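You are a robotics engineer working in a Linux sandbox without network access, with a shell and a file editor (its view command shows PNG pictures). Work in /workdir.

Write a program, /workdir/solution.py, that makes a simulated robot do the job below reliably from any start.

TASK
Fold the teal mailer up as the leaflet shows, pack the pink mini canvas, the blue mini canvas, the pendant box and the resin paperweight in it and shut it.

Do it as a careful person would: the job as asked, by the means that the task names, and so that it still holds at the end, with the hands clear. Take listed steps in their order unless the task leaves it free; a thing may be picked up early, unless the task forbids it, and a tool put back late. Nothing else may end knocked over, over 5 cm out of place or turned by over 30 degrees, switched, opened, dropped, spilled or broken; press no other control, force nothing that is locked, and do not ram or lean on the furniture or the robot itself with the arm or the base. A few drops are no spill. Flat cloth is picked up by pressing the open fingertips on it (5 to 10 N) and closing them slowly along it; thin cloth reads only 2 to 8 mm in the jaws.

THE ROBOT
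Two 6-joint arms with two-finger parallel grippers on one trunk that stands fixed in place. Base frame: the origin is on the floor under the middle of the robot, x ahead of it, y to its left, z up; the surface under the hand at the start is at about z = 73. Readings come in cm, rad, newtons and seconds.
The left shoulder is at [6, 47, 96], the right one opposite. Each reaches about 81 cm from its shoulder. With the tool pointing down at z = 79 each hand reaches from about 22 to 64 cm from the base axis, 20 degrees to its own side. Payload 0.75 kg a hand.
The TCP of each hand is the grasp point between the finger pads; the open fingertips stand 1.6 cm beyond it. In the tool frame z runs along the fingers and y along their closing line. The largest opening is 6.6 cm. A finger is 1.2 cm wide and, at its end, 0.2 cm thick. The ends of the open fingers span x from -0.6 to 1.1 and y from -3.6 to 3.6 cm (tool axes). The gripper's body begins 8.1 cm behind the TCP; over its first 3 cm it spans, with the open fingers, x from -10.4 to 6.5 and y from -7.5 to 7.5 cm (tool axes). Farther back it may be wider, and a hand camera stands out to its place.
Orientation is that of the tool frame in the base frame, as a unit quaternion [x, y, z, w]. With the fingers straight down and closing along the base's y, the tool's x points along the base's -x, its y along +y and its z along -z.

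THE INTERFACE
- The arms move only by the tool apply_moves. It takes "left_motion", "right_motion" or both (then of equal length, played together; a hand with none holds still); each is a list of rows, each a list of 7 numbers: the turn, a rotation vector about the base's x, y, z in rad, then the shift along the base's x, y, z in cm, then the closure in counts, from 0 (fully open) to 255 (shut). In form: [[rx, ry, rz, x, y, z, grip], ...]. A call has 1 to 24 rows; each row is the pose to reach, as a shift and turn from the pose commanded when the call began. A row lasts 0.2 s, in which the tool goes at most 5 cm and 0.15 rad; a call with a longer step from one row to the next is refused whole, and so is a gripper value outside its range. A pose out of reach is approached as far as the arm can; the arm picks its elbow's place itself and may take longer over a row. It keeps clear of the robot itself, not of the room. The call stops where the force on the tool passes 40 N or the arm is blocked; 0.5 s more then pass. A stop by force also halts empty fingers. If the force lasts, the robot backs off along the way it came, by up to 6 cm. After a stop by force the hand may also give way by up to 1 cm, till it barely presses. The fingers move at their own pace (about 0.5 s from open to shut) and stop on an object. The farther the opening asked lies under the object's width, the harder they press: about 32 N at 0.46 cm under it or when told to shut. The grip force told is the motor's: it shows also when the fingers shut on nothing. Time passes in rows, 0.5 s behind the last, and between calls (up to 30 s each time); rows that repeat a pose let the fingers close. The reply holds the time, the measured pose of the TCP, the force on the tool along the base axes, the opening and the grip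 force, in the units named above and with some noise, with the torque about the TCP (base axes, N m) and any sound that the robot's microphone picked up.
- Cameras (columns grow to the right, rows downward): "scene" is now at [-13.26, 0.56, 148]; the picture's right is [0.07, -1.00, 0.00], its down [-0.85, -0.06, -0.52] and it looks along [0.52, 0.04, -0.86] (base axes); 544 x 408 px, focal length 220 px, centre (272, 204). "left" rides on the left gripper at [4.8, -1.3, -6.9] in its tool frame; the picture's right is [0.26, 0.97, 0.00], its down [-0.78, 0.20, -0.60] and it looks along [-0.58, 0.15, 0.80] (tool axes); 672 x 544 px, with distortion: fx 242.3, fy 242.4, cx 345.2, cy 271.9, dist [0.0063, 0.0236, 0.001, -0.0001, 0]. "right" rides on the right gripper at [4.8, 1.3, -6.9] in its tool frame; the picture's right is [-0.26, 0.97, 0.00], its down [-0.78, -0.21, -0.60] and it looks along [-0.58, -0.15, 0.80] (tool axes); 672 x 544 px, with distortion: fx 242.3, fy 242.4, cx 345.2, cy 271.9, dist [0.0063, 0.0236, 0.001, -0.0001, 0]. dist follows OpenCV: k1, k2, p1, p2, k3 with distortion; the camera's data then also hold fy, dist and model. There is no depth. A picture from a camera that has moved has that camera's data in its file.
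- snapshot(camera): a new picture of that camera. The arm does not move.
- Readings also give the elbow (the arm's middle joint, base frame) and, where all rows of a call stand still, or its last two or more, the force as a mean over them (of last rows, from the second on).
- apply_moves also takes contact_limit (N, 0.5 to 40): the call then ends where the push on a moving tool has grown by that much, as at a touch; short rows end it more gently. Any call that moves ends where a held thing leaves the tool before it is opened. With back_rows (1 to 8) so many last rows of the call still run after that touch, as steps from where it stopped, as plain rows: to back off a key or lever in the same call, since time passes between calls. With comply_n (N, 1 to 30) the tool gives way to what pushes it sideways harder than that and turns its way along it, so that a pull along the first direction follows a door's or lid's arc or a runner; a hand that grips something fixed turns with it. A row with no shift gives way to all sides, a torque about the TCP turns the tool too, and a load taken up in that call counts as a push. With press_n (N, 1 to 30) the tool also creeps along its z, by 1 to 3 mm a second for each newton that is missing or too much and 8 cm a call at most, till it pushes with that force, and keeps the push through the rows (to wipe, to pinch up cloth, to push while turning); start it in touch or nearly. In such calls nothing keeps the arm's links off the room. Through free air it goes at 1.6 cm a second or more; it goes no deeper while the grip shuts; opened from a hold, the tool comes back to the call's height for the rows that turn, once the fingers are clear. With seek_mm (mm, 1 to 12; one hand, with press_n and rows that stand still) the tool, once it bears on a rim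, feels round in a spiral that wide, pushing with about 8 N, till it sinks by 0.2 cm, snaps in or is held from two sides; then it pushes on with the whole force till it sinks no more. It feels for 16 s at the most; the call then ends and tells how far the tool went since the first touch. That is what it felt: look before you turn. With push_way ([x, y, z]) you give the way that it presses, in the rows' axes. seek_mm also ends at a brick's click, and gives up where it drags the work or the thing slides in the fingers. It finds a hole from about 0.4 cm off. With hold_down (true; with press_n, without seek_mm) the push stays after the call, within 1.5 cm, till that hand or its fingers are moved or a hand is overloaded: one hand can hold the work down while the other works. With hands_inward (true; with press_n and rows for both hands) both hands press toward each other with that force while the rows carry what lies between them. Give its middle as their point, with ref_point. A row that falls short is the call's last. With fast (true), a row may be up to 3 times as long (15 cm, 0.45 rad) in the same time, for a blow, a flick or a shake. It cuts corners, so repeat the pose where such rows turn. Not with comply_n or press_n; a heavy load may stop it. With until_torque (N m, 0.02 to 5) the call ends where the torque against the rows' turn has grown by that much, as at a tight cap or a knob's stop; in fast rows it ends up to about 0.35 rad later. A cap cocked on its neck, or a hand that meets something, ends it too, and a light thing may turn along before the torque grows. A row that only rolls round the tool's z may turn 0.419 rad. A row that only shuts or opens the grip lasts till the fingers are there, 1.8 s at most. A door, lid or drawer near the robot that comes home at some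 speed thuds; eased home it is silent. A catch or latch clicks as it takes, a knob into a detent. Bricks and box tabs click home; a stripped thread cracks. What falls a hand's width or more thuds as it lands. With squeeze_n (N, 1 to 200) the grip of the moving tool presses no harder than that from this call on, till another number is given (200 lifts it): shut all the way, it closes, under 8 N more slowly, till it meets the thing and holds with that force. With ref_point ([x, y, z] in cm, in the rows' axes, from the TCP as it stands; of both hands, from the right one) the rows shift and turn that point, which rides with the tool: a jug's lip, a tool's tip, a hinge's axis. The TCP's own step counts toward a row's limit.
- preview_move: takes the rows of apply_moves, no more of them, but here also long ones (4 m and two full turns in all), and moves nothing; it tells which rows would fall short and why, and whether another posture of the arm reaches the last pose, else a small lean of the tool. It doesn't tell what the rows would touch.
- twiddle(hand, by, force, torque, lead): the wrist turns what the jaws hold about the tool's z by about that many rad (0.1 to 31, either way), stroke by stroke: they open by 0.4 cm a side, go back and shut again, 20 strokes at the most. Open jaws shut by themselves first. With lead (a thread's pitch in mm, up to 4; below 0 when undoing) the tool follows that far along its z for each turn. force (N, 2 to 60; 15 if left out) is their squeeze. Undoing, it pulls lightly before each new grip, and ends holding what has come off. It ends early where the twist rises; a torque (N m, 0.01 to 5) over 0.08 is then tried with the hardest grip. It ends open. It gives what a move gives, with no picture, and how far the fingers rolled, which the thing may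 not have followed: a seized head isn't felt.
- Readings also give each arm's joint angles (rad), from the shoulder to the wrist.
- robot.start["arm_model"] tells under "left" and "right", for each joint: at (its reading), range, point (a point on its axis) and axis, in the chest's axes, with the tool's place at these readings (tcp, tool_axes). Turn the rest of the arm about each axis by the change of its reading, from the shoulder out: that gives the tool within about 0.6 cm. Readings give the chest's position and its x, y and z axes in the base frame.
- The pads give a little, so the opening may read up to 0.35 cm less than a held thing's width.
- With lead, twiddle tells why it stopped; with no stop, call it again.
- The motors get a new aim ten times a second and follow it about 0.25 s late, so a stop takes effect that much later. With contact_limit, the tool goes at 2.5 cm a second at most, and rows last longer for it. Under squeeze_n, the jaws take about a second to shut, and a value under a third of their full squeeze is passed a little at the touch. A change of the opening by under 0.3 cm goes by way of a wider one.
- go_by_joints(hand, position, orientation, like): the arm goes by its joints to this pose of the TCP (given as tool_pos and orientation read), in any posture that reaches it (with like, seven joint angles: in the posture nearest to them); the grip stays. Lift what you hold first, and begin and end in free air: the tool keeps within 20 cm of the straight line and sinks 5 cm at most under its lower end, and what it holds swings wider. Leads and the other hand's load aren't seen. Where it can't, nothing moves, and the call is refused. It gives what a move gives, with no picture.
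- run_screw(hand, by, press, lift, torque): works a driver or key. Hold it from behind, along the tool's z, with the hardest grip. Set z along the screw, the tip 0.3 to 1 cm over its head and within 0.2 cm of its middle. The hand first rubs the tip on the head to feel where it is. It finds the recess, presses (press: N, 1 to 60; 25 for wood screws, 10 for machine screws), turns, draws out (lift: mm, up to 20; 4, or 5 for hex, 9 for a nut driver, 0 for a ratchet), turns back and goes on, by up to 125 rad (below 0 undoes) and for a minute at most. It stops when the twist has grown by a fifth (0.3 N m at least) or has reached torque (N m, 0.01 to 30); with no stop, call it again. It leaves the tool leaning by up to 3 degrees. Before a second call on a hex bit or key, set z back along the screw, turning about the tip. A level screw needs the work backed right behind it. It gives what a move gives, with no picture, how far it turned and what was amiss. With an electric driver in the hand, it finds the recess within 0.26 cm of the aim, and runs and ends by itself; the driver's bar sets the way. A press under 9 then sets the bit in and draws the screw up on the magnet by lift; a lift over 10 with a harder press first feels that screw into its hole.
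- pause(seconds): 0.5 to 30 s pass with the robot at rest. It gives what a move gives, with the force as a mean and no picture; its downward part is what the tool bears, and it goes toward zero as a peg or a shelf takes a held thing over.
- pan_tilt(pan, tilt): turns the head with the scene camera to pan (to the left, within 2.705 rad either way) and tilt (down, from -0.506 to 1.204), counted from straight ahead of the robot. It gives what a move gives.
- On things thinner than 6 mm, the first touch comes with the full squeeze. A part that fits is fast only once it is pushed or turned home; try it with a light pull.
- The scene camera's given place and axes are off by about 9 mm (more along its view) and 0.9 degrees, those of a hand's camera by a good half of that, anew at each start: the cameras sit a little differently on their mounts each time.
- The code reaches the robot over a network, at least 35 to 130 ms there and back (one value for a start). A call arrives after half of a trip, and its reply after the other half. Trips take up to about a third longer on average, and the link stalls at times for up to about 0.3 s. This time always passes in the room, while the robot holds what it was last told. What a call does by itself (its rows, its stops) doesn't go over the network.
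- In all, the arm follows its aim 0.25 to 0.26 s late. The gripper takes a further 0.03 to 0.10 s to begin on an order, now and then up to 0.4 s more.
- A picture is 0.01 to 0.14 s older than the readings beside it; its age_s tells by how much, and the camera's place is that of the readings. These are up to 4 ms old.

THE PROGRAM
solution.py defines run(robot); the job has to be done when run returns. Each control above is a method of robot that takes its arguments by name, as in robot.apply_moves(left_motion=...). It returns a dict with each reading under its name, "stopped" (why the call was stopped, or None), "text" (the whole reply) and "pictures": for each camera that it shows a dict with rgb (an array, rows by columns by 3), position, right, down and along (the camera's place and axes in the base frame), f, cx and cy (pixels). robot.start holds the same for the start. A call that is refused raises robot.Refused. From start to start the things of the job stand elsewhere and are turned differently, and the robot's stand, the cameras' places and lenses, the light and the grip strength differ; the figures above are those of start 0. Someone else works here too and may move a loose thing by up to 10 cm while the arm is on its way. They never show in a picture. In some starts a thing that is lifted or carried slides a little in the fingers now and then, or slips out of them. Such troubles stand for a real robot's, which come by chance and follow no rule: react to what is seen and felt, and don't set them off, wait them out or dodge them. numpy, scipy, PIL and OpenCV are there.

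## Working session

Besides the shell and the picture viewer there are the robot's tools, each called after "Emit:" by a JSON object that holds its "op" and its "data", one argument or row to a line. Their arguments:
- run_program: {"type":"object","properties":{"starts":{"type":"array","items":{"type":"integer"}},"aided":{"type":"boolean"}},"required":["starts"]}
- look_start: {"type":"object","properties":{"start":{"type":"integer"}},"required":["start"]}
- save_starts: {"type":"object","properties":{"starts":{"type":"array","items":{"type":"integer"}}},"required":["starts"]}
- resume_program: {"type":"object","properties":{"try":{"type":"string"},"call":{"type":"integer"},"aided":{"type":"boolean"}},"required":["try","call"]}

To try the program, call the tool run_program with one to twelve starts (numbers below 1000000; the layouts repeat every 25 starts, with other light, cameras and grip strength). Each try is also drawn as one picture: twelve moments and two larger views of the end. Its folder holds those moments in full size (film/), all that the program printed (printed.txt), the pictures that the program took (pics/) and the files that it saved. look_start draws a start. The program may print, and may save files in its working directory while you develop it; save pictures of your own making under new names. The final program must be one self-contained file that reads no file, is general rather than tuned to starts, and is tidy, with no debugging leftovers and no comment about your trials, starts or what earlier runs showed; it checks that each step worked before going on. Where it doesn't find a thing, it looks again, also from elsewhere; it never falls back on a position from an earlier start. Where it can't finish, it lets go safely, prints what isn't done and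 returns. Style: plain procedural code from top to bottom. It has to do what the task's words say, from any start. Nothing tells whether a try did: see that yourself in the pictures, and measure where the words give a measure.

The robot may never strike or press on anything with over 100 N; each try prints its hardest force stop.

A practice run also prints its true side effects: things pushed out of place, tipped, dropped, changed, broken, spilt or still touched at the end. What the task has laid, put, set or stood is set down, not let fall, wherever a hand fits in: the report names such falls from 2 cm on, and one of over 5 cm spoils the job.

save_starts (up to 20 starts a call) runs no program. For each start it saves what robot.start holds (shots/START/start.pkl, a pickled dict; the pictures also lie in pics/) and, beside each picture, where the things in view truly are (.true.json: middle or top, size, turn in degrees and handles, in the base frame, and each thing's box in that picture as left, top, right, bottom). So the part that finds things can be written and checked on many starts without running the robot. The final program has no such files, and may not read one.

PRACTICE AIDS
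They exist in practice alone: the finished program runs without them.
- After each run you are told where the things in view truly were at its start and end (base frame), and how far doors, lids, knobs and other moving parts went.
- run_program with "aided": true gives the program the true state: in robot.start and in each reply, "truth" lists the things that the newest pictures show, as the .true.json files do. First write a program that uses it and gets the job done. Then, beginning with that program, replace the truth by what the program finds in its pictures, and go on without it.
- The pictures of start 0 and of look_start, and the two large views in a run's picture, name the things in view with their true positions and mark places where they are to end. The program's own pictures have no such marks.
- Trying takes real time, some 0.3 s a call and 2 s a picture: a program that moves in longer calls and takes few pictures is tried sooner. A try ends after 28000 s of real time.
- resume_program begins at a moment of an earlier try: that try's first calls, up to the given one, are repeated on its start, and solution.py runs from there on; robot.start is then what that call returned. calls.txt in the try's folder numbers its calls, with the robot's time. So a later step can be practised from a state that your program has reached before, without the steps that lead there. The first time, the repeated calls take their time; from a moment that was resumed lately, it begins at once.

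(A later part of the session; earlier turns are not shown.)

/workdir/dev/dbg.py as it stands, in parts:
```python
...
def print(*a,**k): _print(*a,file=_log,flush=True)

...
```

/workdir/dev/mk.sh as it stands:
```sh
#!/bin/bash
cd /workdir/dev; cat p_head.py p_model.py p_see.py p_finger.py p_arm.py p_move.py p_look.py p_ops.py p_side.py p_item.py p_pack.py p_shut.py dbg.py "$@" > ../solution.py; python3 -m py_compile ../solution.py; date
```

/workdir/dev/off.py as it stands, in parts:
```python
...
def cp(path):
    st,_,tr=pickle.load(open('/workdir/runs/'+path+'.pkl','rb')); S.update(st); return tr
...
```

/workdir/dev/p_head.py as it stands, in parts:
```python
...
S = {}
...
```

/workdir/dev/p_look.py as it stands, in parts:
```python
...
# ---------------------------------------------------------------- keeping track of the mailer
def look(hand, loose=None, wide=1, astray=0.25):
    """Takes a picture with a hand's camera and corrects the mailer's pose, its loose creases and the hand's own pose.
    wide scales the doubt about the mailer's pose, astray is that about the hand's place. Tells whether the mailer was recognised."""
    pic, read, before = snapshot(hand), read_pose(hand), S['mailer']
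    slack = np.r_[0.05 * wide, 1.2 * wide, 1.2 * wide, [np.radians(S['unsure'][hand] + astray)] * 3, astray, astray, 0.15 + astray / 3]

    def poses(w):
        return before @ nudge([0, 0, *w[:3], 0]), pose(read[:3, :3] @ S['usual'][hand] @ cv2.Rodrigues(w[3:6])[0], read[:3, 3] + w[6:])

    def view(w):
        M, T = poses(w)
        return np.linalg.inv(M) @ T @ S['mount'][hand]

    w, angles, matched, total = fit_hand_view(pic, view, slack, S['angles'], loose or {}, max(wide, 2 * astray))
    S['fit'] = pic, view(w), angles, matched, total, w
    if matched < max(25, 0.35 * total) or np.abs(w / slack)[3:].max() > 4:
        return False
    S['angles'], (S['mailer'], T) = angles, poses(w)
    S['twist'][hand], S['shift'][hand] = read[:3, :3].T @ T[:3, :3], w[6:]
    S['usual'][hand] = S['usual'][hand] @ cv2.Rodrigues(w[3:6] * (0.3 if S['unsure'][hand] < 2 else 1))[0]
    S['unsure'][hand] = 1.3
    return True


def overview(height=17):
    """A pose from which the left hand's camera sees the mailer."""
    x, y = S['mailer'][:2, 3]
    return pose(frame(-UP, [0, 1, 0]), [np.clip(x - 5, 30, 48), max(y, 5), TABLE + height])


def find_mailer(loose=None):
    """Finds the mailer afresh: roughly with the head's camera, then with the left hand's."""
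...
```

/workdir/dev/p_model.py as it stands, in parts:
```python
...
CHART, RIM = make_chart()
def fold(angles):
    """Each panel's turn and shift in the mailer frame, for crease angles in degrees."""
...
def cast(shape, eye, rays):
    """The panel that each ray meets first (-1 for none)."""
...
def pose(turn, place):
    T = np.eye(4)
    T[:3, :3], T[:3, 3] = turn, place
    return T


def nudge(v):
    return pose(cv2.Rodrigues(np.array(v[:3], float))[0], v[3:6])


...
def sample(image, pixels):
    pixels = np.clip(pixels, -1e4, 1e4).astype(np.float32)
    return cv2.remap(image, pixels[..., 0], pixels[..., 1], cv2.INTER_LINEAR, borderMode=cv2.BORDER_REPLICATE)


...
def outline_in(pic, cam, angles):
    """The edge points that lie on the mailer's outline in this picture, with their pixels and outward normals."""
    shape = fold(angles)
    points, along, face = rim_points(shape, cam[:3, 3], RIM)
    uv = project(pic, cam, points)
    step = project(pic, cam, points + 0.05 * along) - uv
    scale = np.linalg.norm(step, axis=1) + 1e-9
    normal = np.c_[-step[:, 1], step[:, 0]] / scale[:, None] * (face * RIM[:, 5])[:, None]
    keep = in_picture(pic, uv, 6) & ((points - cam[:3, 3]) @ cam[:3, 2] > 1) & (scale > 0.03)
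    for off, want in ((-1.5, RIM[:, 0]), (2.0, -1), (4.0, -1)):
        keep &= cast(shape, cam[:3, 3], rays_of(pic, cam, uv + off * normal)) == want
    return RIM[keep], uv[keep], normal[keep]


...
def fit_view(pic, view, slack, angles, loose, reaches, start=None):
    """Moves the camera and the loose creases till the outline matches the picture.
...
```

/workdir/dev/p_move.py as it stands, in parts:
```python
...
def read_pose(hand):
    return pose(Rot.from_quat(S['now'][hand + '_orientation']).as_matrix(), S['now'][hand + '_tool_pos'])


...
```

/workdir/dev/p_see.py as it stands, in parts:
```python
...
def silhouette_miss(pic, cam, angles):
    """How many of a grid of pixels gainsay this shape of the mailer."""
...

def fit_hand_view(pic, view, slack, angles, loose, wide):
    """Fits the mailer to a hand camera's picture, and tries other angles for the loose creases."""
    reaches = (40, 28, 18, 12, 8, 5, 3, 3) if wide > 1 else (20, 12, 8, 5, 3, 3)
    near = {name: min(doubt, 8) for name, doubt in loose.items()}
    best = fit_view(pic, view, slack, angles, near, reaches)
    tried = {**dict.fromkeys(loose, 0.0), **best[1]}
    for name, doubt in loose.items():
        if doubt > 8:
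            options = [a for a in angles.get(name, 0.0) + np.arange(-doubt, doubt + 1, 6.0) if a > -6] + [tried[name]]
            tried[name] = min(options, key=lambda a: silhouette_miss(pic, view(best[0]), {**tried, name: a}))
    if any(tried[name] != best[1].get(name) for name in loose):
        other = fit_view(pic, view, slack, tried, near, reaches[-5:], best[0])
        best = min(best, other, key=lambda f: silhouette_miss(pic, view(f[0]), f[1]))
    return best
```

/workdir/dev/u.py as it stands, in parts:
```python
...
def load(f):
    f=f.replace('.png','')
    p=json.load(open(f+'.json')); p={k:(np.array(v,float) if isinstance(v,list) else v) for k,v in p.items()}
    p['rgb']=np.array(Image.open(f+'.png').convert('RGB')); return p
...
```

```bash
cd /workdir/dev; cat > t44.py <<'E'
exec(open('off.py').read())
import glob,re,os
rows=[]
for d in sorted(glob.glob('/workdir/runs/0[4-8]*')):
    if not os.path.exists(d+'/log.txt'): continue
    for l in open(d+'/log.txt'):
        m=re.search(r'look(\d+) ([lr]) (ok|FAIL) (\d+)/(\d+) err \[ *(\S+) +(\S+?) *\] (\S+)',l)
        if not m: continue
        f=d+'/look%03d.pkl'%int(m[1])
        if not os.path.exists(f): continue
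        p=pickle.load(open(f,'rb')); pic=p['pic']
        miss=silhouette_miss(pic,p['cam'],p['angles']); rays,teal,pale=pic['grid']
        hit=cast(fold(p['angles']),p['cam'][:3,3],rays@p['cam'][:3,:3].T)>=0
        rows.append((d[-11:-8],int(m[1]),m[2],m[3],int(m[4]),int(m[5]),np.hypot(float(m[6]),float(m[7])),float(m[8]),(hit&pale).sum()/max(1,hit.sum()),(~hit&teal).sum()/max(1,teal.sum()),hit.sum(),p['args'][0]))
print(len(rows))
ok=[r for r in rows if r[3]=='ok' and r[6]<1.5 and abs(r[7])<4]
print('good ok',len(ok),np.percentile([r[8] for r in ok],[50,90,97,100]),np.percentile([r[9] for r in ok],[50,90,97,100]))
for r in rows:
    if r not in ok or r[8]>0.04 or r[9]>0.12: print('%s:%d %s %s %d/%d err %.1f %.0f  over %.3f under %.3f n%d'%r[:11],str(r[11])[:60])
E
python3 t44.py; cat lk.py
```

```text
175
good ok 118 [0.02 0.09 0.15 0.4 ] [0.05 0.18 0.23 0.33]
040:0 l ok 146/202 err 1.8 -3  over 0.022 under 0.044 n1253 ({'innerR': 8}, 2)
040:1 l ok 127/190 err 0.8 -4  over 0.007 under 0.022 n2336 ({'outerR': 8, 'topR': 8, 'innerR': 8}, 2)
042:0 l ok 72/121 err 0.7 -5  over 0.009 under 0.019 n2462 ({'outerR': 8, 'innerR': 8, 'topR': 3, 'front': 6, 'back': 6
043:0 l ok 251/314 err 1.2 -2  over 0.017 under 0.125 n1143 ({'front': 8}, 2)
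043:5 l ok 130/281 err 0.9 -2  over 0.029 under 0.137 n2137 ({'front': 8}, 2)
044:0 l ok 246/312 err 1.2 -2  over 0.016 under 0.128 n1133 ({'front': 8}, 2)
044:4 l ok 169/272 err 1.7 -3  over 0.011 under 0.054 n1861 ({'bearR': 8}, 2)
044:5 l ok 126/222 err 2.4 -3  over 0.012 under 0.047 n1576 ({'bearR': 8, 'back': 8, 'lid': 4}, 2)
044:8 l FAIL 82/275 err 4.6 11  over 0.025 under 0.034 n4575 ({'bearL': 14, 'back': 14, 'lid': 4}, 2)
044:9 l FAIL 0/62 err 4.6 11  over 0.161 under 0.136 n9204 ({'fearL': 8, 'front': 8, 'lid': 4}, 2)
044:10 l FAIL 14/262 err 4.8 10  over 0.118 under 0.078 n6172 ({'fearR': 8, 'front': 8, 'lid': 4}, 2)
044:11 l FAIL 0/113 err 4.8 10  over 0.320 under 0.013 n3566 ({'innerR': 8}, 2)
044:12 l FAIL 0/103 err 4.8 10  over 0.317 under 0.015 n3555 ({'innerR': 20}, 3)
044:13 l FAIL 68/320 err 1.8 -0  over 0.069 under 0.581 n1214 ({'innerR': 20}, 3)
044:14 l FAIL 52/301 err 2.2 -0  over 0.059 under 0.578 n1246 ({'innerR': 20}, 3)
044:15 l FAIL 61/289 err 1.5 -0  over 0.067 under 0.580 n1218 ({'innerR': 20}, 3)
044:18 l ok 94/228 err 1.5 -2  over 0.089 under 0.152 n1208 ({'innerR': 8}, 2)
044:19 l FAIL 26/125 err 3.8 -4  over 0.032 under 0.054 n2223 ({'outerR': 8, 'topR': 3, 'innerR': 8}, 2)
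045:1 l FAIL 52/149 err 0.5 -1  over 0.004 under 0.113 n2967 ({'front': 8}, 2)
045:3 l ok 157/199 err 1.1 2  over 0.008 under 0.126 n1858 ({'bearL': 14, 'back': 14, 'lid': 4}, 2)
045:12 l FAIL 103/317 err 0.3 -1  over 0.116 under 0.243 n943 ({'innerR': 8}, 2)
045:13 l FAIL 0/0 err 15.8 106  over 0.000 under 0.000 n0 ({'outerR': 8, 'topR': 3, 'innerR': 8}, 2)
047:0 l ok 99/204 err 0.8 -2  over 0.404 under 0.047 n4132 ({'bearR': 8, 'back': 8, 'lid': 4}, 2)
047:1 l FAIL 0/92 err 8.1 -18  over 0.086 under 0.242 n5334 ({'bearR': 14, 'back': 14, 'lid': 4}, 2)
047:2 l FAIL 19/219 err 0.0 0  over 0.282 under 0.320 n1051 ({'outerR': 8}, 2)
047:3 l FAIL 0/135 err 13.7 -28  over 0.915 under 1.000 n2654 ({'outerR': 8, 'topR': 3, 'innerR': 8}, 2)
048:1 l FAIL 36/152 err 1.8 -3  over 0.064 under 0.012 n2939 ({'outerR': 8, 'topR': 3, 'innerR': 8}, 2)
050:1 l ok 155/223 err 1.7 -1  over 0.028 under 0.196 n1059 ({'back': 8, 'lid': 3}, 2)
051:0 l FAIL 55/169 err 0.5 -1  over 0.006 under 0.035 n2634 ({'front': 8}, 2)
051:1 l ok 174/228 err 1.5 -1  over 0.027 under 0.208 n1058 ({'back': 8, 'lid': 3}, 2)
052:4 l ok 154/233 err 1.3 -1  over 0.011 under 0.209 n1085 ({'back': 8, 'lid': 3}, 2)
053:4 l ok 136/229 err 1.2 -1  over 0.031 under 0.206 n1097 ({'back': 8, 'lid': 3}, 2)
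056:1 l FAIL 26/81 err 0.3 -2  over 0.003 under 0.001 n5166 ({'outerR': 6, 'topR': 6, 'innerR': 4}, 2)
058:0 l ok 247/313 err 1.2 -2  over 0.021 under 0.127 n1149 ({'front': 8}, 2)
063:0 l FAIL 16/51 err 0.0 0  over 0.047 under 0.050 n1358 ({}, 2)
064:1 l ok 73/194 err 1.0 -2  over 0.084 under 0.096 n1740 ({'back': 8, 'lid': 3}, 2)
065:2 r ok 134/280 err 0.7 -1  over 0.028 under 0.141 n1001 ({'back': 6}, 2)
066:0 r ok 142/290 err 0.7 -1  over 0.029 under 0.171 n969 ({'back': 6}, 2)
070:1 r ok 129/245 err 0.3 1  over 0.029 under 0.147 n547 ({'back': 4, 'lid': 4}, 2)
072:3 r FAIL 24/239 err 0.2 0  over 0.321 under 0.289 n644 ({'back': 2, 'lid': 2}, 0.25)
073:0 r FAIL 30/238 err 0.2 0  over 0.391 under 0.632 n552 ({'back': 1, 'lid': 1}, 0.2)
074:0 r ok 195/233 err 0.2 0  over 0.029 under 0.330 n651 ({'back': 1, 'lid': 1}, 0.1, 1.5)
075:3 l FAIL 0/126 err 21.7 34  over 0.671 under 0.517 n7768 ({'back': 2, 'lid': 2},)
075:4 l FAIL 0/128 err 26.1 97  over 0.727 under 0.745 n7106 ({'back': 2, 'lid': 2},)
075:5 l FAIL 0/157 err 26.1 97  over 0.701 under 0.468 n7156 ({'back': 2, 'lid': 2},)
075:6 l FAIL 0/163 err 26.1 97  over 0.734 under 0.586 n6138 ({'back': 2, 'lid': 2},)
075:7 l FAIL 0/118 err 26.1 97  over 0.633 under 0.586 n8026 ({'back': 2, 'lid': 2},)
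075:8 l FAIL 0/144 err 27.0 96  over 0.706 under 0.749 n6738 ({'back': 2, 'lid': 2},)
075:9 l FAIL 0/153 err 27.0 96  over 0.677 under 0.504 n7122 ({'back': 2, 'lid': 2},)
075:10 l FAIL 0/185 err 27.0 96  over 0.748 under 0.655 n5919 ({'back': 2, 'lid': 2},)
076:2 l ok 76/142 err 2.3 -1  over 0.151 under 0.003 n4305 ({'front': 8}, 2)
076:3 l ok 116/265 err 0.9 -1  over 0.172 under 0.051 n2465 ({'back': 2, 'lid': 2}, 2)
076:4 l ok 53/130 err 0.8 -1  over 0.101 under 0.014 n7689 ({'back': 2, 'lid': 2},)
076:5 l ok 67/155 err 0.8 -2  over 0.048 under 0.009 n6883 ({'back': 2, 'lid': 2}, 1)
076:6 l ok 76/190 err 0.8 -1  over 0.081 under 0.127 n2536 ({'back': 2, 'lid': 2}, 2)
076:7 l ok 55/151 err 0.7 -1  over 0.131 under 0.029 n7065 ({'back': 2, 'lid': 2},)
076:8 l ok 79/189 err 0.8 -1  over 0.076 under 0.009 n6210 ({'back': 2, 'lid': 2}, 1)
076:9 l ok 102/196 err 0.9 -1  over 0.056 under 0.064 n2485 ({'back': 2, 'lid': 2}, 2)
076:10 l ok 49/122 err 0.7 -2  over 0.122 under 0.012 n7730 ({'back': 2, 'lid': 2},)
076:11 l ok 67/153 err 0.8 -1  over 0.086 under 0.010 n6848 ({'back': 2, 'lid': 2}, 1)
076:12 l ok 118/202 err 0.9 -1  over 0.065 under 0.065 n2477 ({'back': 2, 'lid': 2}, 2)
076:13 l ok 56/157 err 0.7 -1  over 0.115 under 0.034 n6957 ({'back': 2, 'lid': 2},)
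076:14 l ok 73/189 err 0.8 -1  over 0.076 under 0.010 n6460 ({'back': 2, 'lid': 2}, 1)
077:1 l ok 104/182 err 0.2 -0  over 0.055 under 0.005 n4088 ({'front': 8}, 2)
077:2 l ok 80/216 err 1.5 -1  over 0.094 under 0.323 n595 ({'lid': 1}, 1)
077:3 r ok 172/266 err 1.5 -1  over 0.119 under 0.194 n579 ({'back': 1, 'lid': 1}, 0.1, 1.5)
077:4 l ok 103/190 err 1.9 -1  over 0.079 under 0.322 n598 ({'lid': 2}, 1)
078:1 l ok 91/175 err 0.1 -1  over 0.062 under 0.007 n4035 ({'front': 8}, 2)
078:2 l ok 132/277 err 0.7 -2  over 0.083 under 0.227 n722 ({'wingR': 8, 'lid': 3}, 2)
078:3 l FAIL 30/165 err 6.1 30  over 0.242 under 0.138 n2278 ({'wingR': 20, 'lid': 8}, 2)
078:4 l FAIL 3/168 err 6.1 30  over 0.255 under 0.033 n3895 ({'front': 8}, 2)
078:5 l ok 132/246 err 0.6 3  over 0.087 under 0.093 n2150 ({'wingL': 8, 'lid': 3}, 2)
078:6 l FAIL 34/106 err 0.6 3  over 0.001 under 0.150 n2679 ({'wingL': 20, 'lid': 8}, 2)
078:7 l ok 42/116 err 0.4 0  over 0.066 under 0.015 n4441 ({'front': 8}, 2)
078:8 l ok 67/169 err 0.3 -1  over 0.062 under 0.092 n4109 ({'front': 8}, 2)
078:9 l ok 58/128 err 1.0 -0  over 0.231 under 0.207 n949 ({'tuck': 8, 'lid': 3}, 2)
078:10 l FAIL 64/201 err 1.4 -2  over 0.178 under 0.252 n2379 ({'tuck': 20, 'lid': 8}, 2)
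079:0 l ok 131/175 err 0.6 -1  over 0.068 under 0.239 n687 ({'wingR': 8, 'lid': 3}, 2)
079:1 l FAIL 13/163 err 16.2 94  over 0.586 under 0.221 n2489 ({'wingR': 20, 'lid': 8}, 2)
079:2 l ok 81/134 err 0.4 2  over 0.066 under 0.084 n2601 ({'front': 8}, 2)
079:3 l FAIL 0/92 err 17.1 152  over 0.978 under 1.000 n2545 ({'front': 8}, 2)
079:5 l FAIL 23/179 err 8.9 -86  over 0.672 under 0.249 n3517 ({'wingL': 20, 'lid': 8}, 2)
079:6 l ok 79/140 err 0.1 -2  over 0.072 under 0.003 n4420 ({'front': 8}, 2)
079:7 l ok 68/146 err 0.4 -2  over 0.060 under 0.087 n4201 ({'front': 8}, 2)
079:8 l ok 92/153 err 2.7 -0  over 0.065 under 0.183 n649 ({'tuck': 8, 'lid': 3}, 2)
079:9 l ok 103/143 err 2.0 -3  over 0.020 under 0.019 n2424 ({'tuck': 20, 'lid': 8}, 2)
079:10 l ok 131/140 err 1.7 -1  over 0.002 under 0.170 n1236 ({'tuck': 8, 'lid': 3}, 1.5)
080:0 l ok 130/173 err 0.6 -1  over 0.058 under 0.239 n677 ({'wingR': 8, 'lid': 5}, 2)
080:1 l ok 205/278 err 1.1 -1  over 0.051 under 0.215 n1073 ({'wingR': 4, 'lid': 3},)
080:2 l FAIL 6/171 err 15.0 82  over 0.571 under 0.200 n2343 ({'wingR': 30, 'lid': 8}, 3)
081:0 l ok 37/85 err 0.1 -1  over 0.086 under 0.013 n3151 ({}, 2)
081:1 l ok 30/84 err 0.6 -0  over 0.081 under 0.079 n2984 (None, 2)
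081:2 r ok 180/242 err 0.6 -0  over 0.099 under 0.118 n646 ({'back': 1, 'lid': 1}, 0.1, 1.5)
081:3 l ok 157/207 err 1.3 -2  over 0.063 under 0.247 n772 ({'wingR': 6, 'lid': 4}, 2)
081:5 l ok 38/87 err 0.5 -3  over 0.076 under 0.043 n3075 ({}, 2)
081:6 l ok 35/83 err 0.5 -2  over 0.097 under 0.015 n2995 (None, 2)
081:7 l ok 35/82 err 0.5 -2  over 0.100 under 0.015 n2953 ({'wingL': 24, 'lid': 6}, 2)
082:0 l ok 37/86 err 0.5 -3  over 0.076 under 0.042 n3073 ({}, 2)
082:1 l ok 37/86 err 0.5 -3  over 0.090 under 0.013 n3014 (None, 2)
082:2 r FAIL 12/271 err 0.5 -3  over 0.290 under 0.491 n1309 (None, 0.1, 1.5)
082:3 l FAIL 76/235 err 0.5 -3  over 0.072 under 0.370 n601 ({'wingL': 6, 'lid': 4}, 2)
082:4 l ok 81/201 err 5.2 -6  over 0.065 under 0.370 n583 ({'wingL': 6, 'lid': 4}, 4)
082:5 l ok 97/159 err 2.2 -4  over 0.127 under 0.203 n753 ({'wingL': 6, 'lid': 4}, 2)
082:6 l ok 41/96 err 1.1 -5  over 0.004 under 0.017 n2714 ({'wingL': 24, 'lid': 6}, 2)
082:7 l ok 79/152 err 0.3 -3  over 0.072 under 0.006 n4133 ({}, 2)
082:8 l ok 83/167 err 0.5 -2  over 0.060 under 0.081 n4287 (None, 2)
082:9 l ok 110/126 err 0.4 -0  over 0.143 under 0.212 n830 ({'tuck': 6, 'lid': 4}, 2)
082:10 l ok 81/149 err 1.1 -2  over 0.156 under 0.063 n2571 ({'tuck': 20, 'lid': 6}, 2)
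082:11 l ok 129/130 err 0.6 -1  over 0.010 under 0.187 n1081 ({'tuck': 8, 'lid': 5}, 1.5)
083:1 l ok 128/155 err 0.2 178  over 0.006 under 0.201 n657 ({'lid': 30}, 3)
083:2 l ok 126/154 err 0.3 179  over 0.009 under 0.202 n658 ({'lid': 30},)
import sys
from v import *
ims=[]
for f in sys.argv[2:]:
    r,n=f.split(':'); d=pickle.load(open(glob.glob(f'/workdir/runs/{r}*/look{int(n):03d}.pkl')[0],'rb'))
    ims.append(draw(d['pic'],d['cam'],d['angles'],float(sys.argv[1]),True))
tile(ims,2 if len(ims)!=3 and len(ims)<5 else 3)
```

```bash
cd /workdir/dev; python3 lk.py 0.7 082:2 082:3 081:1 078:10 044:5 047:0 2>&1 | tail -3
```

```text
(no output)
```

View /workdir/dev/m.png

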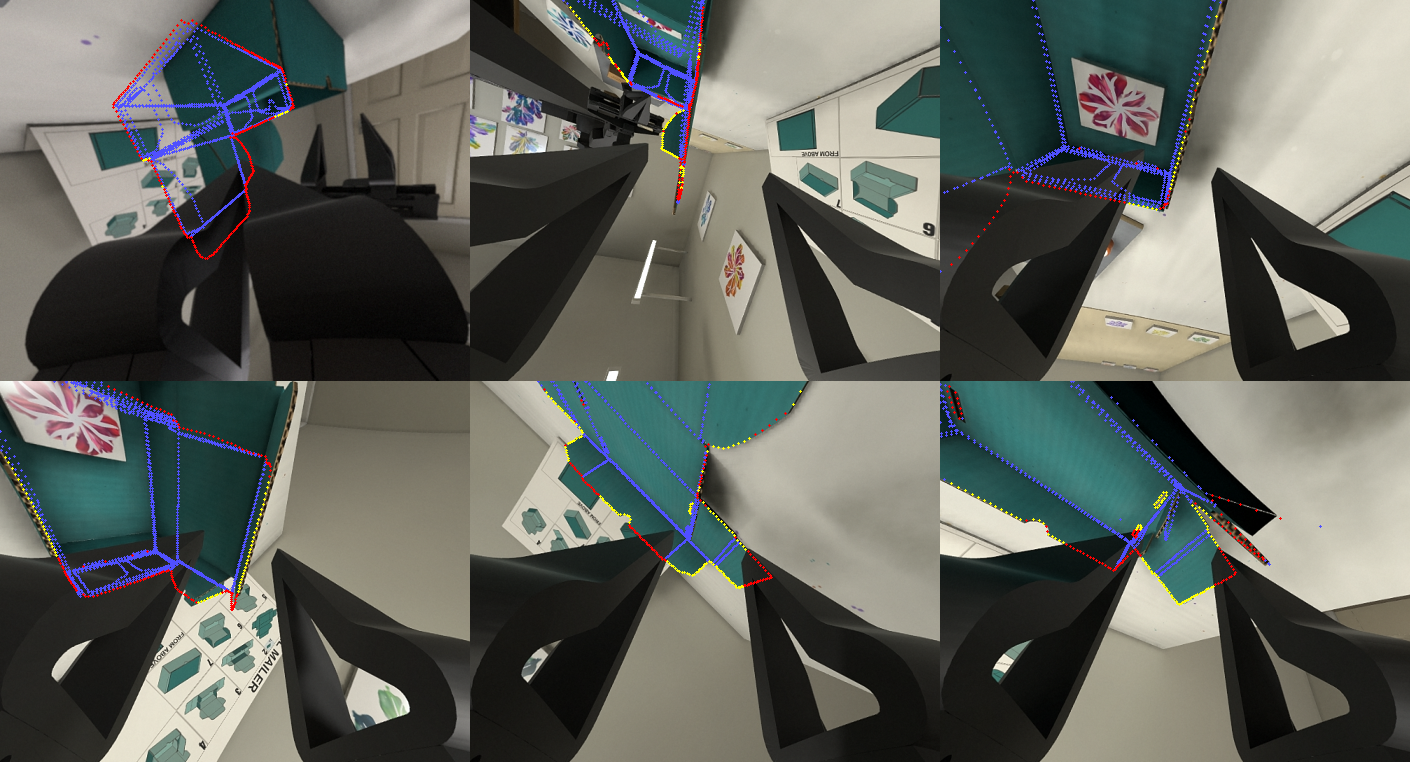

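```bash
cd /workdir/dev; python3 - <<'E'
s=open('p_model.py').read()
s=s.replace('''    return RIM[keep], uv[keep], normal[keep]
''','''    keep &= sample(pic['white'].max(2), (uv + 4 * normal)[None])[0] > 0.3
    return RIM[keep], uv[keep], normal[keep]
''').replace('''"""The edge points that lie on the mailer's outline in this picture, with their pixels and outward normals."""''','''"""The edge points that lie on the mailer's outline in this picture, clear of the dark fingers, with their pixels and outward normals."""''')
open('p_model.py','w').write(s)
s=open('p_see.py').read()
s=s.replace("def fit_hand_view(pic, view, slack, angles, loose, wide):","def fit_hand_view(pic, view, slack, angles, loose, wide, start=None):")
s=s.replace("best = fit_view(pic, view, slack, angles, near, reaches)","best = fit_view(pic, view, slack, angles, near, reaches, start)")
s+='''

def seek_in_view(pic, view, slack, angles, loose):
    """Fits the mailer from the likeliest of many offsets."""
    trials = np.random.default_rng(0).normal(size=(160, len(slack))) * slack
    starts = [None] + sorted(trials, key=lambda w: silhouette_miss(pic, view(w), angles))[:3]
    return max((fit_hand_view(pic, view, slack, angles, loose, 2, w) for w in starts), key=lambda fit: fit[2] ** 2 / (fit[3] + 1))
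'''
open('p_see.py','w').write(s)
s=open('p_look.py').read()
a=s.index('def look('); b=s.index('def overview')
s=s[:a]+'''def look(hand, loose=None, wide=1, astray=0.25):
    """Takes a picture with a hand's camera and corrects the mailer's pose, its loose creases and the hand's own pose.
    wide scales the doubt about the mailer's pose, astray is that about the hand's place. Tells whether the mailer was recognised."""
    pic, read, before = snapshot(hand), read_pose(hand), S['mailer']

    def slack(wide, astray):
        return np.r_[0.05 * wide, 1.2 * wide, 1.2 * wide, [np.radians(S['unsure'][hand] + astray)] * 3, astray, astray, 0.15 + astray / 3]

    def poses(w):
        return before @ nudge([0, 0, *w[:3], 0]), pose(read[:3, :3] @ S['usual'][hand] @ cv2.Rodrigues(w[3:6])[0], read[:3, 3] + w[6:])

    def view(w):
        M, T = poses(w)
        return np.linalg.inv(M) @ T @ S['mount'][hand]

    w, angles, matched, total = fit_hand_view(pic, view, slack(wide, astray), S['angles'], loose or {}, max(wide, 2 * astray))
    if matched < max(25, 0.7 * total):
        other = seek_in_view(pic, view, slack(wide, 1.6 * astray) if astray > 1 else slack(3.5, astray), S['angles'], loose or {})
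        if other[2] > 1.2 * matched + 10 and other[2] / other[3] > matched / max(total, 1) + 0.12:
            w, angles, matched, total = other
    S['fit'] = pic, view(w), angles, matched, total, w
    if matched < max(22, 0.42 * total) or np.abs(w / slack(wide, astray))[3:].max() > 4:
        return False
    S['angles'], (S['mailer'], T) = angles, poses(w)
    S['twist'][hand], S['shift'][hand] = read[:3, :3].T @ T[:3, :3], w[6:]
    S['usual'][hand] = S['usual'][hand] @ cv2.Rodrigues(w[3:6] * (0.3 if S['unsure'][hand] < 2 else 1))[0]
    S['unsure'][hand] = 1.3 if hand == 'left' else 1.9
    return True


'''+s[b:]
open('p_look.py','w').write(s)
E
cat > t45.py <<'E'
exec(open('off.py').read())
import glob,re,os,time,multiprocessing as mp
cp('082_start14/cp_tuck'); S0=dict(S)
jobs=[]
for d in sorted(glob.glob('/workdir/runs/0[4-8]*')):
    if not os.path.exists(d+'/log.txt') or not d.endswith('14'): continue
    for l in open(d+'/log.txt'):
        m=re.search(r'look(\d+) ([lr]) (ok|FAIL) (\d+)/(\d+) err \[ *(\S+) +(\S+?) *\] (\S+)',l)
        if m and os.path.exists(d+'/look%03d.pkl'%int(m[1])) and d[-11:-8] in '044 045 046 047 051 056 063 065 066 070 072 073 074 076 078 079 080 081 082': jobs.append((d,m.groups()))
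def job(j):
    global snapshot,read_pose
    d,m=j; p=pickle.load(open(d+'/look%03d.pkl'%int(m[0]),'rb')); h=p['hand']
    S['mailer']=np.eye(4); S['angles']=dict(p['before']); S['usual']={h:np.eye(3)}; S['unsure']={h:1.3 if h=='left' else 1.9}
    snapshot=lambda c:p['pic']; read_pose=lambda h:p['guess']@np.linalg.inv(S['mount'][h])
    t=time.time(); a,k=p['args']; ok=look(h,*a,**k); f=S['fit']
    dd=np.linalg.norm(f[1][:3,3]-p['cam'][:3,3])
    return '%s:%s %s old %s %s/%s err %.1f %s | new %s %d/%d=%.2f moved %.1f w%s %.1fs'%(d[-11:-8],m[0],m[1],m[2],m[3],m[4],np.hypot(float(m[5]),float(m[6])),m[7],ok,f[3],f[4],f[3]/max(1,f[4]),dd,(f[5][:3]*[57,1,1] if h=='left' else f[5][6:]).round(1),time.time()-t),(m[2]=='ok')!=ok or dd>0.8 or f[3]<0.55*f[4]
with mp.Pool() as P: R=P.map(job,jobs)
print(len(R)); [print(r) for r,b in R if b]
E
python3 t45.py
```

```text
multiprocessing.pool.RemoteTraceback: 
"""
Traceback (most recent call last):
  File "/workdir/dev/t45.py", line 15, in job
    t=time.time(); a,k=p['args']; ok=look(h,*a,**k); f=S['fit']
                                     ~~~~^^^^^^^^^^
TypeError: look() got an unexpected keyword argument 'mailer_moves'
"""

The above exception was the direct cause of the following exception:

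Traceback (most recent call last):
  File "/workdir/dev/t45.py", line 18, in <module>
    with mp.Pool() as P: R=P.map(job,jobs)
                           ~~~~~^^^^^^^^^^
TypeError: look() got an unexpected keyword argument 'mailer_moves'
```

```bash
cd /workdir/dev; sed -i "s/ok=look(h,\*a,\*\*k)/k.pop('mailer_moves',0); ok=look(h,*a,**k)/" t45.py; OMP_NUM_THREADS=1 python3 t45.py
```

```text
122
044:6 l old ok 65/170 err 0.9 1.7 | new True 70/100=0.70 moved 0.9 w[-19.5  -1.9   3.3] 2.4s
044:8 l old FAIL 82/275 err 4.6 11.0 | new True 108/178=0.61 moved 1.3 w[-9.5 -4.6  1.7] 2.3s
044:9 l old FAIL 0/62 err 4.6 11.0 | new False 15/42=0.36 moved 5.3 w[-8.9 -4.   1.4] 0.9s
044:10 l old FAIL 14/262 err 4.8 10.0 | new False 19/134=0.14 moved 2.5 w[-7.6 -2.6 -1.3] 1.4s
044:11 l old FAIL 0/113 err 4.8 10.0 | new True 50/62=0.81 moved 4.7 w[-12.7  -4.6   1.7] 1.1s
044:12 l old FAIL 0/103 err 4.8 10.0 | new True 49/61=0.80 moved 4.7 w[-12.6  -4.6   1.7] 1.2s
044:13 l old FAIL 68/320 err 1.8 -0.2 | new False 94/262=0.36 moved 3.1 w[-0.5 -0.8  0.2] 2.1s
044:14 l old FAIL 52/301 err 2.2 -0.2 | new False 79/199=0.40 moved 3.2 w[-3.1 -0.1 -1.2] 1.9s
044:15 l old FAIL 61/289 err 1.5 -0.2 | new False 88/262=0.34 moved 2.4 w[-0.6 -0.5  0.2] 2.1s
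044:18 l old ok 94/228 err 1.5 -1.8 | new False 85/205=0.41 moved 0.9 w[1.1 1.2 0.3] 1.5s
044:19 l old FAIL 26/125 err 3.8 -3.8 | new False 22/95=0.23 moved 0.1 w[-2.7 -1.7  0.3] 1.5s
045:1 l old FAIL 52/149 err 0.5 -1.0 | new True 40/66=0.61 moved 0.6 w[-0.4 -0.2 -0.3] 1.4s
045:5 l old ok 71/172 err 0.2 -0.3 | new True 52/79=0.66 moved 1.0 w[0.4 0.4 0. ] 1.4s
045:6 l old ok 165/253 err 0.2 0.4 | new True 122/223=0.55 moved 1.2 w[ 0.3 -0.  -0.6] 1.5s
045:12 l old FAIL 103/317 err 0.3 -0.7 | new False 104/253=0.41 moved 0.0 w[-3.3 -0.1  2.9] 1.4s
047:1 l old FAIL 0/92 err 8.1 -17.6 | new False 0/76=0.00 moved 0.0 w[0. 0. 0.] 1.4s
047:2 l old FAIL 19/219 err 0.0 0.0 | new False 44/154=0.29 moved 16.3 w[24.5 -5.1  2. ] 1.4s
047:3 l old FAIL 0/135 err 13.7 -28.0 | new False 0/107=0.00 moved 0.0 w[0. 0. 0.] 0.4s
051:0 l old FAIL 55/169 err 0.5 -0.6 | new True 46/87=0.53 moved 1.0 w[1.8 0.9 1. ] 1.4s
056:1 l old FAIL 26/81 err 0.3 -2.0 | new True 22/30=0.73 moved 0.3 w[-0.9 -0.6  0.2] 1.4s
063:0 l old FAIL 16/51 err 0.0 0.0 | new False 14/14=1.00 moved 1.4 w[-1.3 -0.4  0. ] 1.3s
065:2 r old ok 134/280 err 0.7 -0.8 | new True 127/232=0.55 moved 0.3 w[-0.  -0.   0.1] 1.4s
065:3 l old ok 124/249 err 0.6 -1.2 | new False 96/150=0.64 moved 0.7 w[-0.4 -0.3 -0.1] 2.1s
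070:1 r old ok 129/245 err 0.3 0.6 | new True 97/208=0.47 moved 3.0 w[ 0.   0.  -0.1] 1.4s
072:3 r old FAIL 24/239 err 0.2 0.2 | new True 188/219=0.86 moved 1.3 w[-0.   0.  -0.2] 1.4s
073:0 r old FAIL 30/238 err 0.2 0.2 | new True 192/211=0.91 moved 2.6 w[-0.  0.  0.] 1.4s
073:1 l old ok 74/210 err 0.2 0.8 | new True 118/148=0.80 moved 0.9 w[-2.4 -0.1  2.5] 0.2s
076:3 l old ok 116/265 err 0.9 -0.8 | new True 116/212=0.55 moved 0.1 w[-0.   3.2  0.3] 1.5s
076:6 l old ok 76/190 err 0.8 -0.8 | new True 76/140=0.54 moved 0.4 w[0.9 0.1 0.2] 1.5s
078:2 l old ok 132/277 err 0.7 -2.2 | new True 133/274=0.49 moved 1.0 w[ 0.5  0.3 -0.2] 1.5s
078:3 l old FAIL 30/165 err 6.1 29.8 | new True 90/167=0.54 moved 8.2 w[-31.7  -2.1   6.2] 2.4s
078:4 l old FAIL 3/168 err 6.1 29.8 | new False 0/118=0.00 moved 1.4 w[0. 0. 0.] 1.4s
078:5 l old ok 132/246 err 0.6 3.1 | new False 148/201=0.74 moved 0.9 w[-28.8  -2.1   6.4] 1.4s
078:6 l old FAIL 34/106 err 0.6 3.1 | new True 35/66=0.53 moved 2.1 w[-4.1  0.  -1.5] 2.3s
078:9 l old ok 58/128 err 1.0 -0.2 | new True 83/111=0.75 moved 0.9 w[ 1.3 -0.3  0.5] 0.2s
078:10 l old FAIL 64/201 err 1.4 -2.2 | new True 53/99=0.54 moved 0.5 w[-1.   3.8  1.3] 1.6s
079:0 l old ok 131/175 err 0.6 -0.9 | new True 98/198=0.49 moved 0.4 w[ 0.5  0.4 -0.2] 1.6s
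079:1 l old FAIL 13/163 err 16.2 94.1 | new False 32/152=0.21 moved 6.9 w[-31.   -1.1   2.6] 2.4s
079:2 l old ok 81/134 err 0.4 1.5 | new True 67/88=0.76 moved 1.0 w[ 0.6 -0.8 -0.7] 0.2s
079:3 l old FAIL 0/92 err 17.1 152.0 | new False 0/74=0.00 moved 0.2 w[0. 0. 0.] 0.5s
079:5 l old FAIL 23/179 err 8.9 -86.1 | new False 22/103=0.21 moved 0.2 w[-1.9  0.5  0.8] 2.1s
079:8 l old ok 92/153 err 2.7 -0.5 | new True 66/126=0.52 moved 1.3 w[ 1.2  0.8 -1.9] 1.6s
079:9 l old ok 103/143 err 2.0 -3.0 | new True 92/119=0.77 moved 1.0 w[-4.  -0.9  2.1] 0.3s
080:0 l old ok 130/173 err 0.6 -0.9 | new True 128/256=0.50 moved 0.6 w[ 0.5  0.4 -0.2] 1.5s
080:2 l old FAIL 6/171 err 15.0 81.9 | new False 10/140=0.07 moved 3.4 w[-7.5 -0.8  0.6] 2.4s
081:0 l old ok 37/85 err 0.1 -1.0 | new False 21/26=0.81 moved 0.8 w[ 0.3 -0.6 -0.2] 1.4s
081:1 l old ok 30/84 err 0.6 -0.4 | new False 18/27=0.67 moved 0.1 w[ 0.2  0.7 -0.2] 1.5s
081:5 l old ok 38/87 err 0.5 -2.7 | new False 20/27=0.74 moved 0.3 w[-3.2  0.4 -0.4] 1.5s
081:7 l old ok 35/82 err 0.5 -2.1 | new False 19/25=0.76 moved 0.0 w[ 0. -0. -0.] 2.5s
082:0 l old ok 37/86 err 0.5 -2.6 | new False 21/27=0.78 moved 0.4 w[-3.1  0.4 -0.4] 1.5s
082:1 l old ok 37/86 err 0.5 -2.6 | new False 20/25=0.80 moved 0.6 w[-0.3 -0.7  0.3] 1.5s
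082:2 r old FAIL 12/271 err 0.5 -2.6 | new True 148/172=0.86 moved 2.4 w[ 1.3 -0.4 -0.4] 0.2s
082:3 l old FAIL 76/235 err 0.5 -2.6 | new True 64/143=0.45 moved 1.4 w[-2.6  2.7 -4. ] 1.6s
082:4 l old ok 81/201 err 5.2 -6.0 | new False 74/188=0.39 moved 1.5 w[-1.2  3.8 -4.6] 1.6s
```

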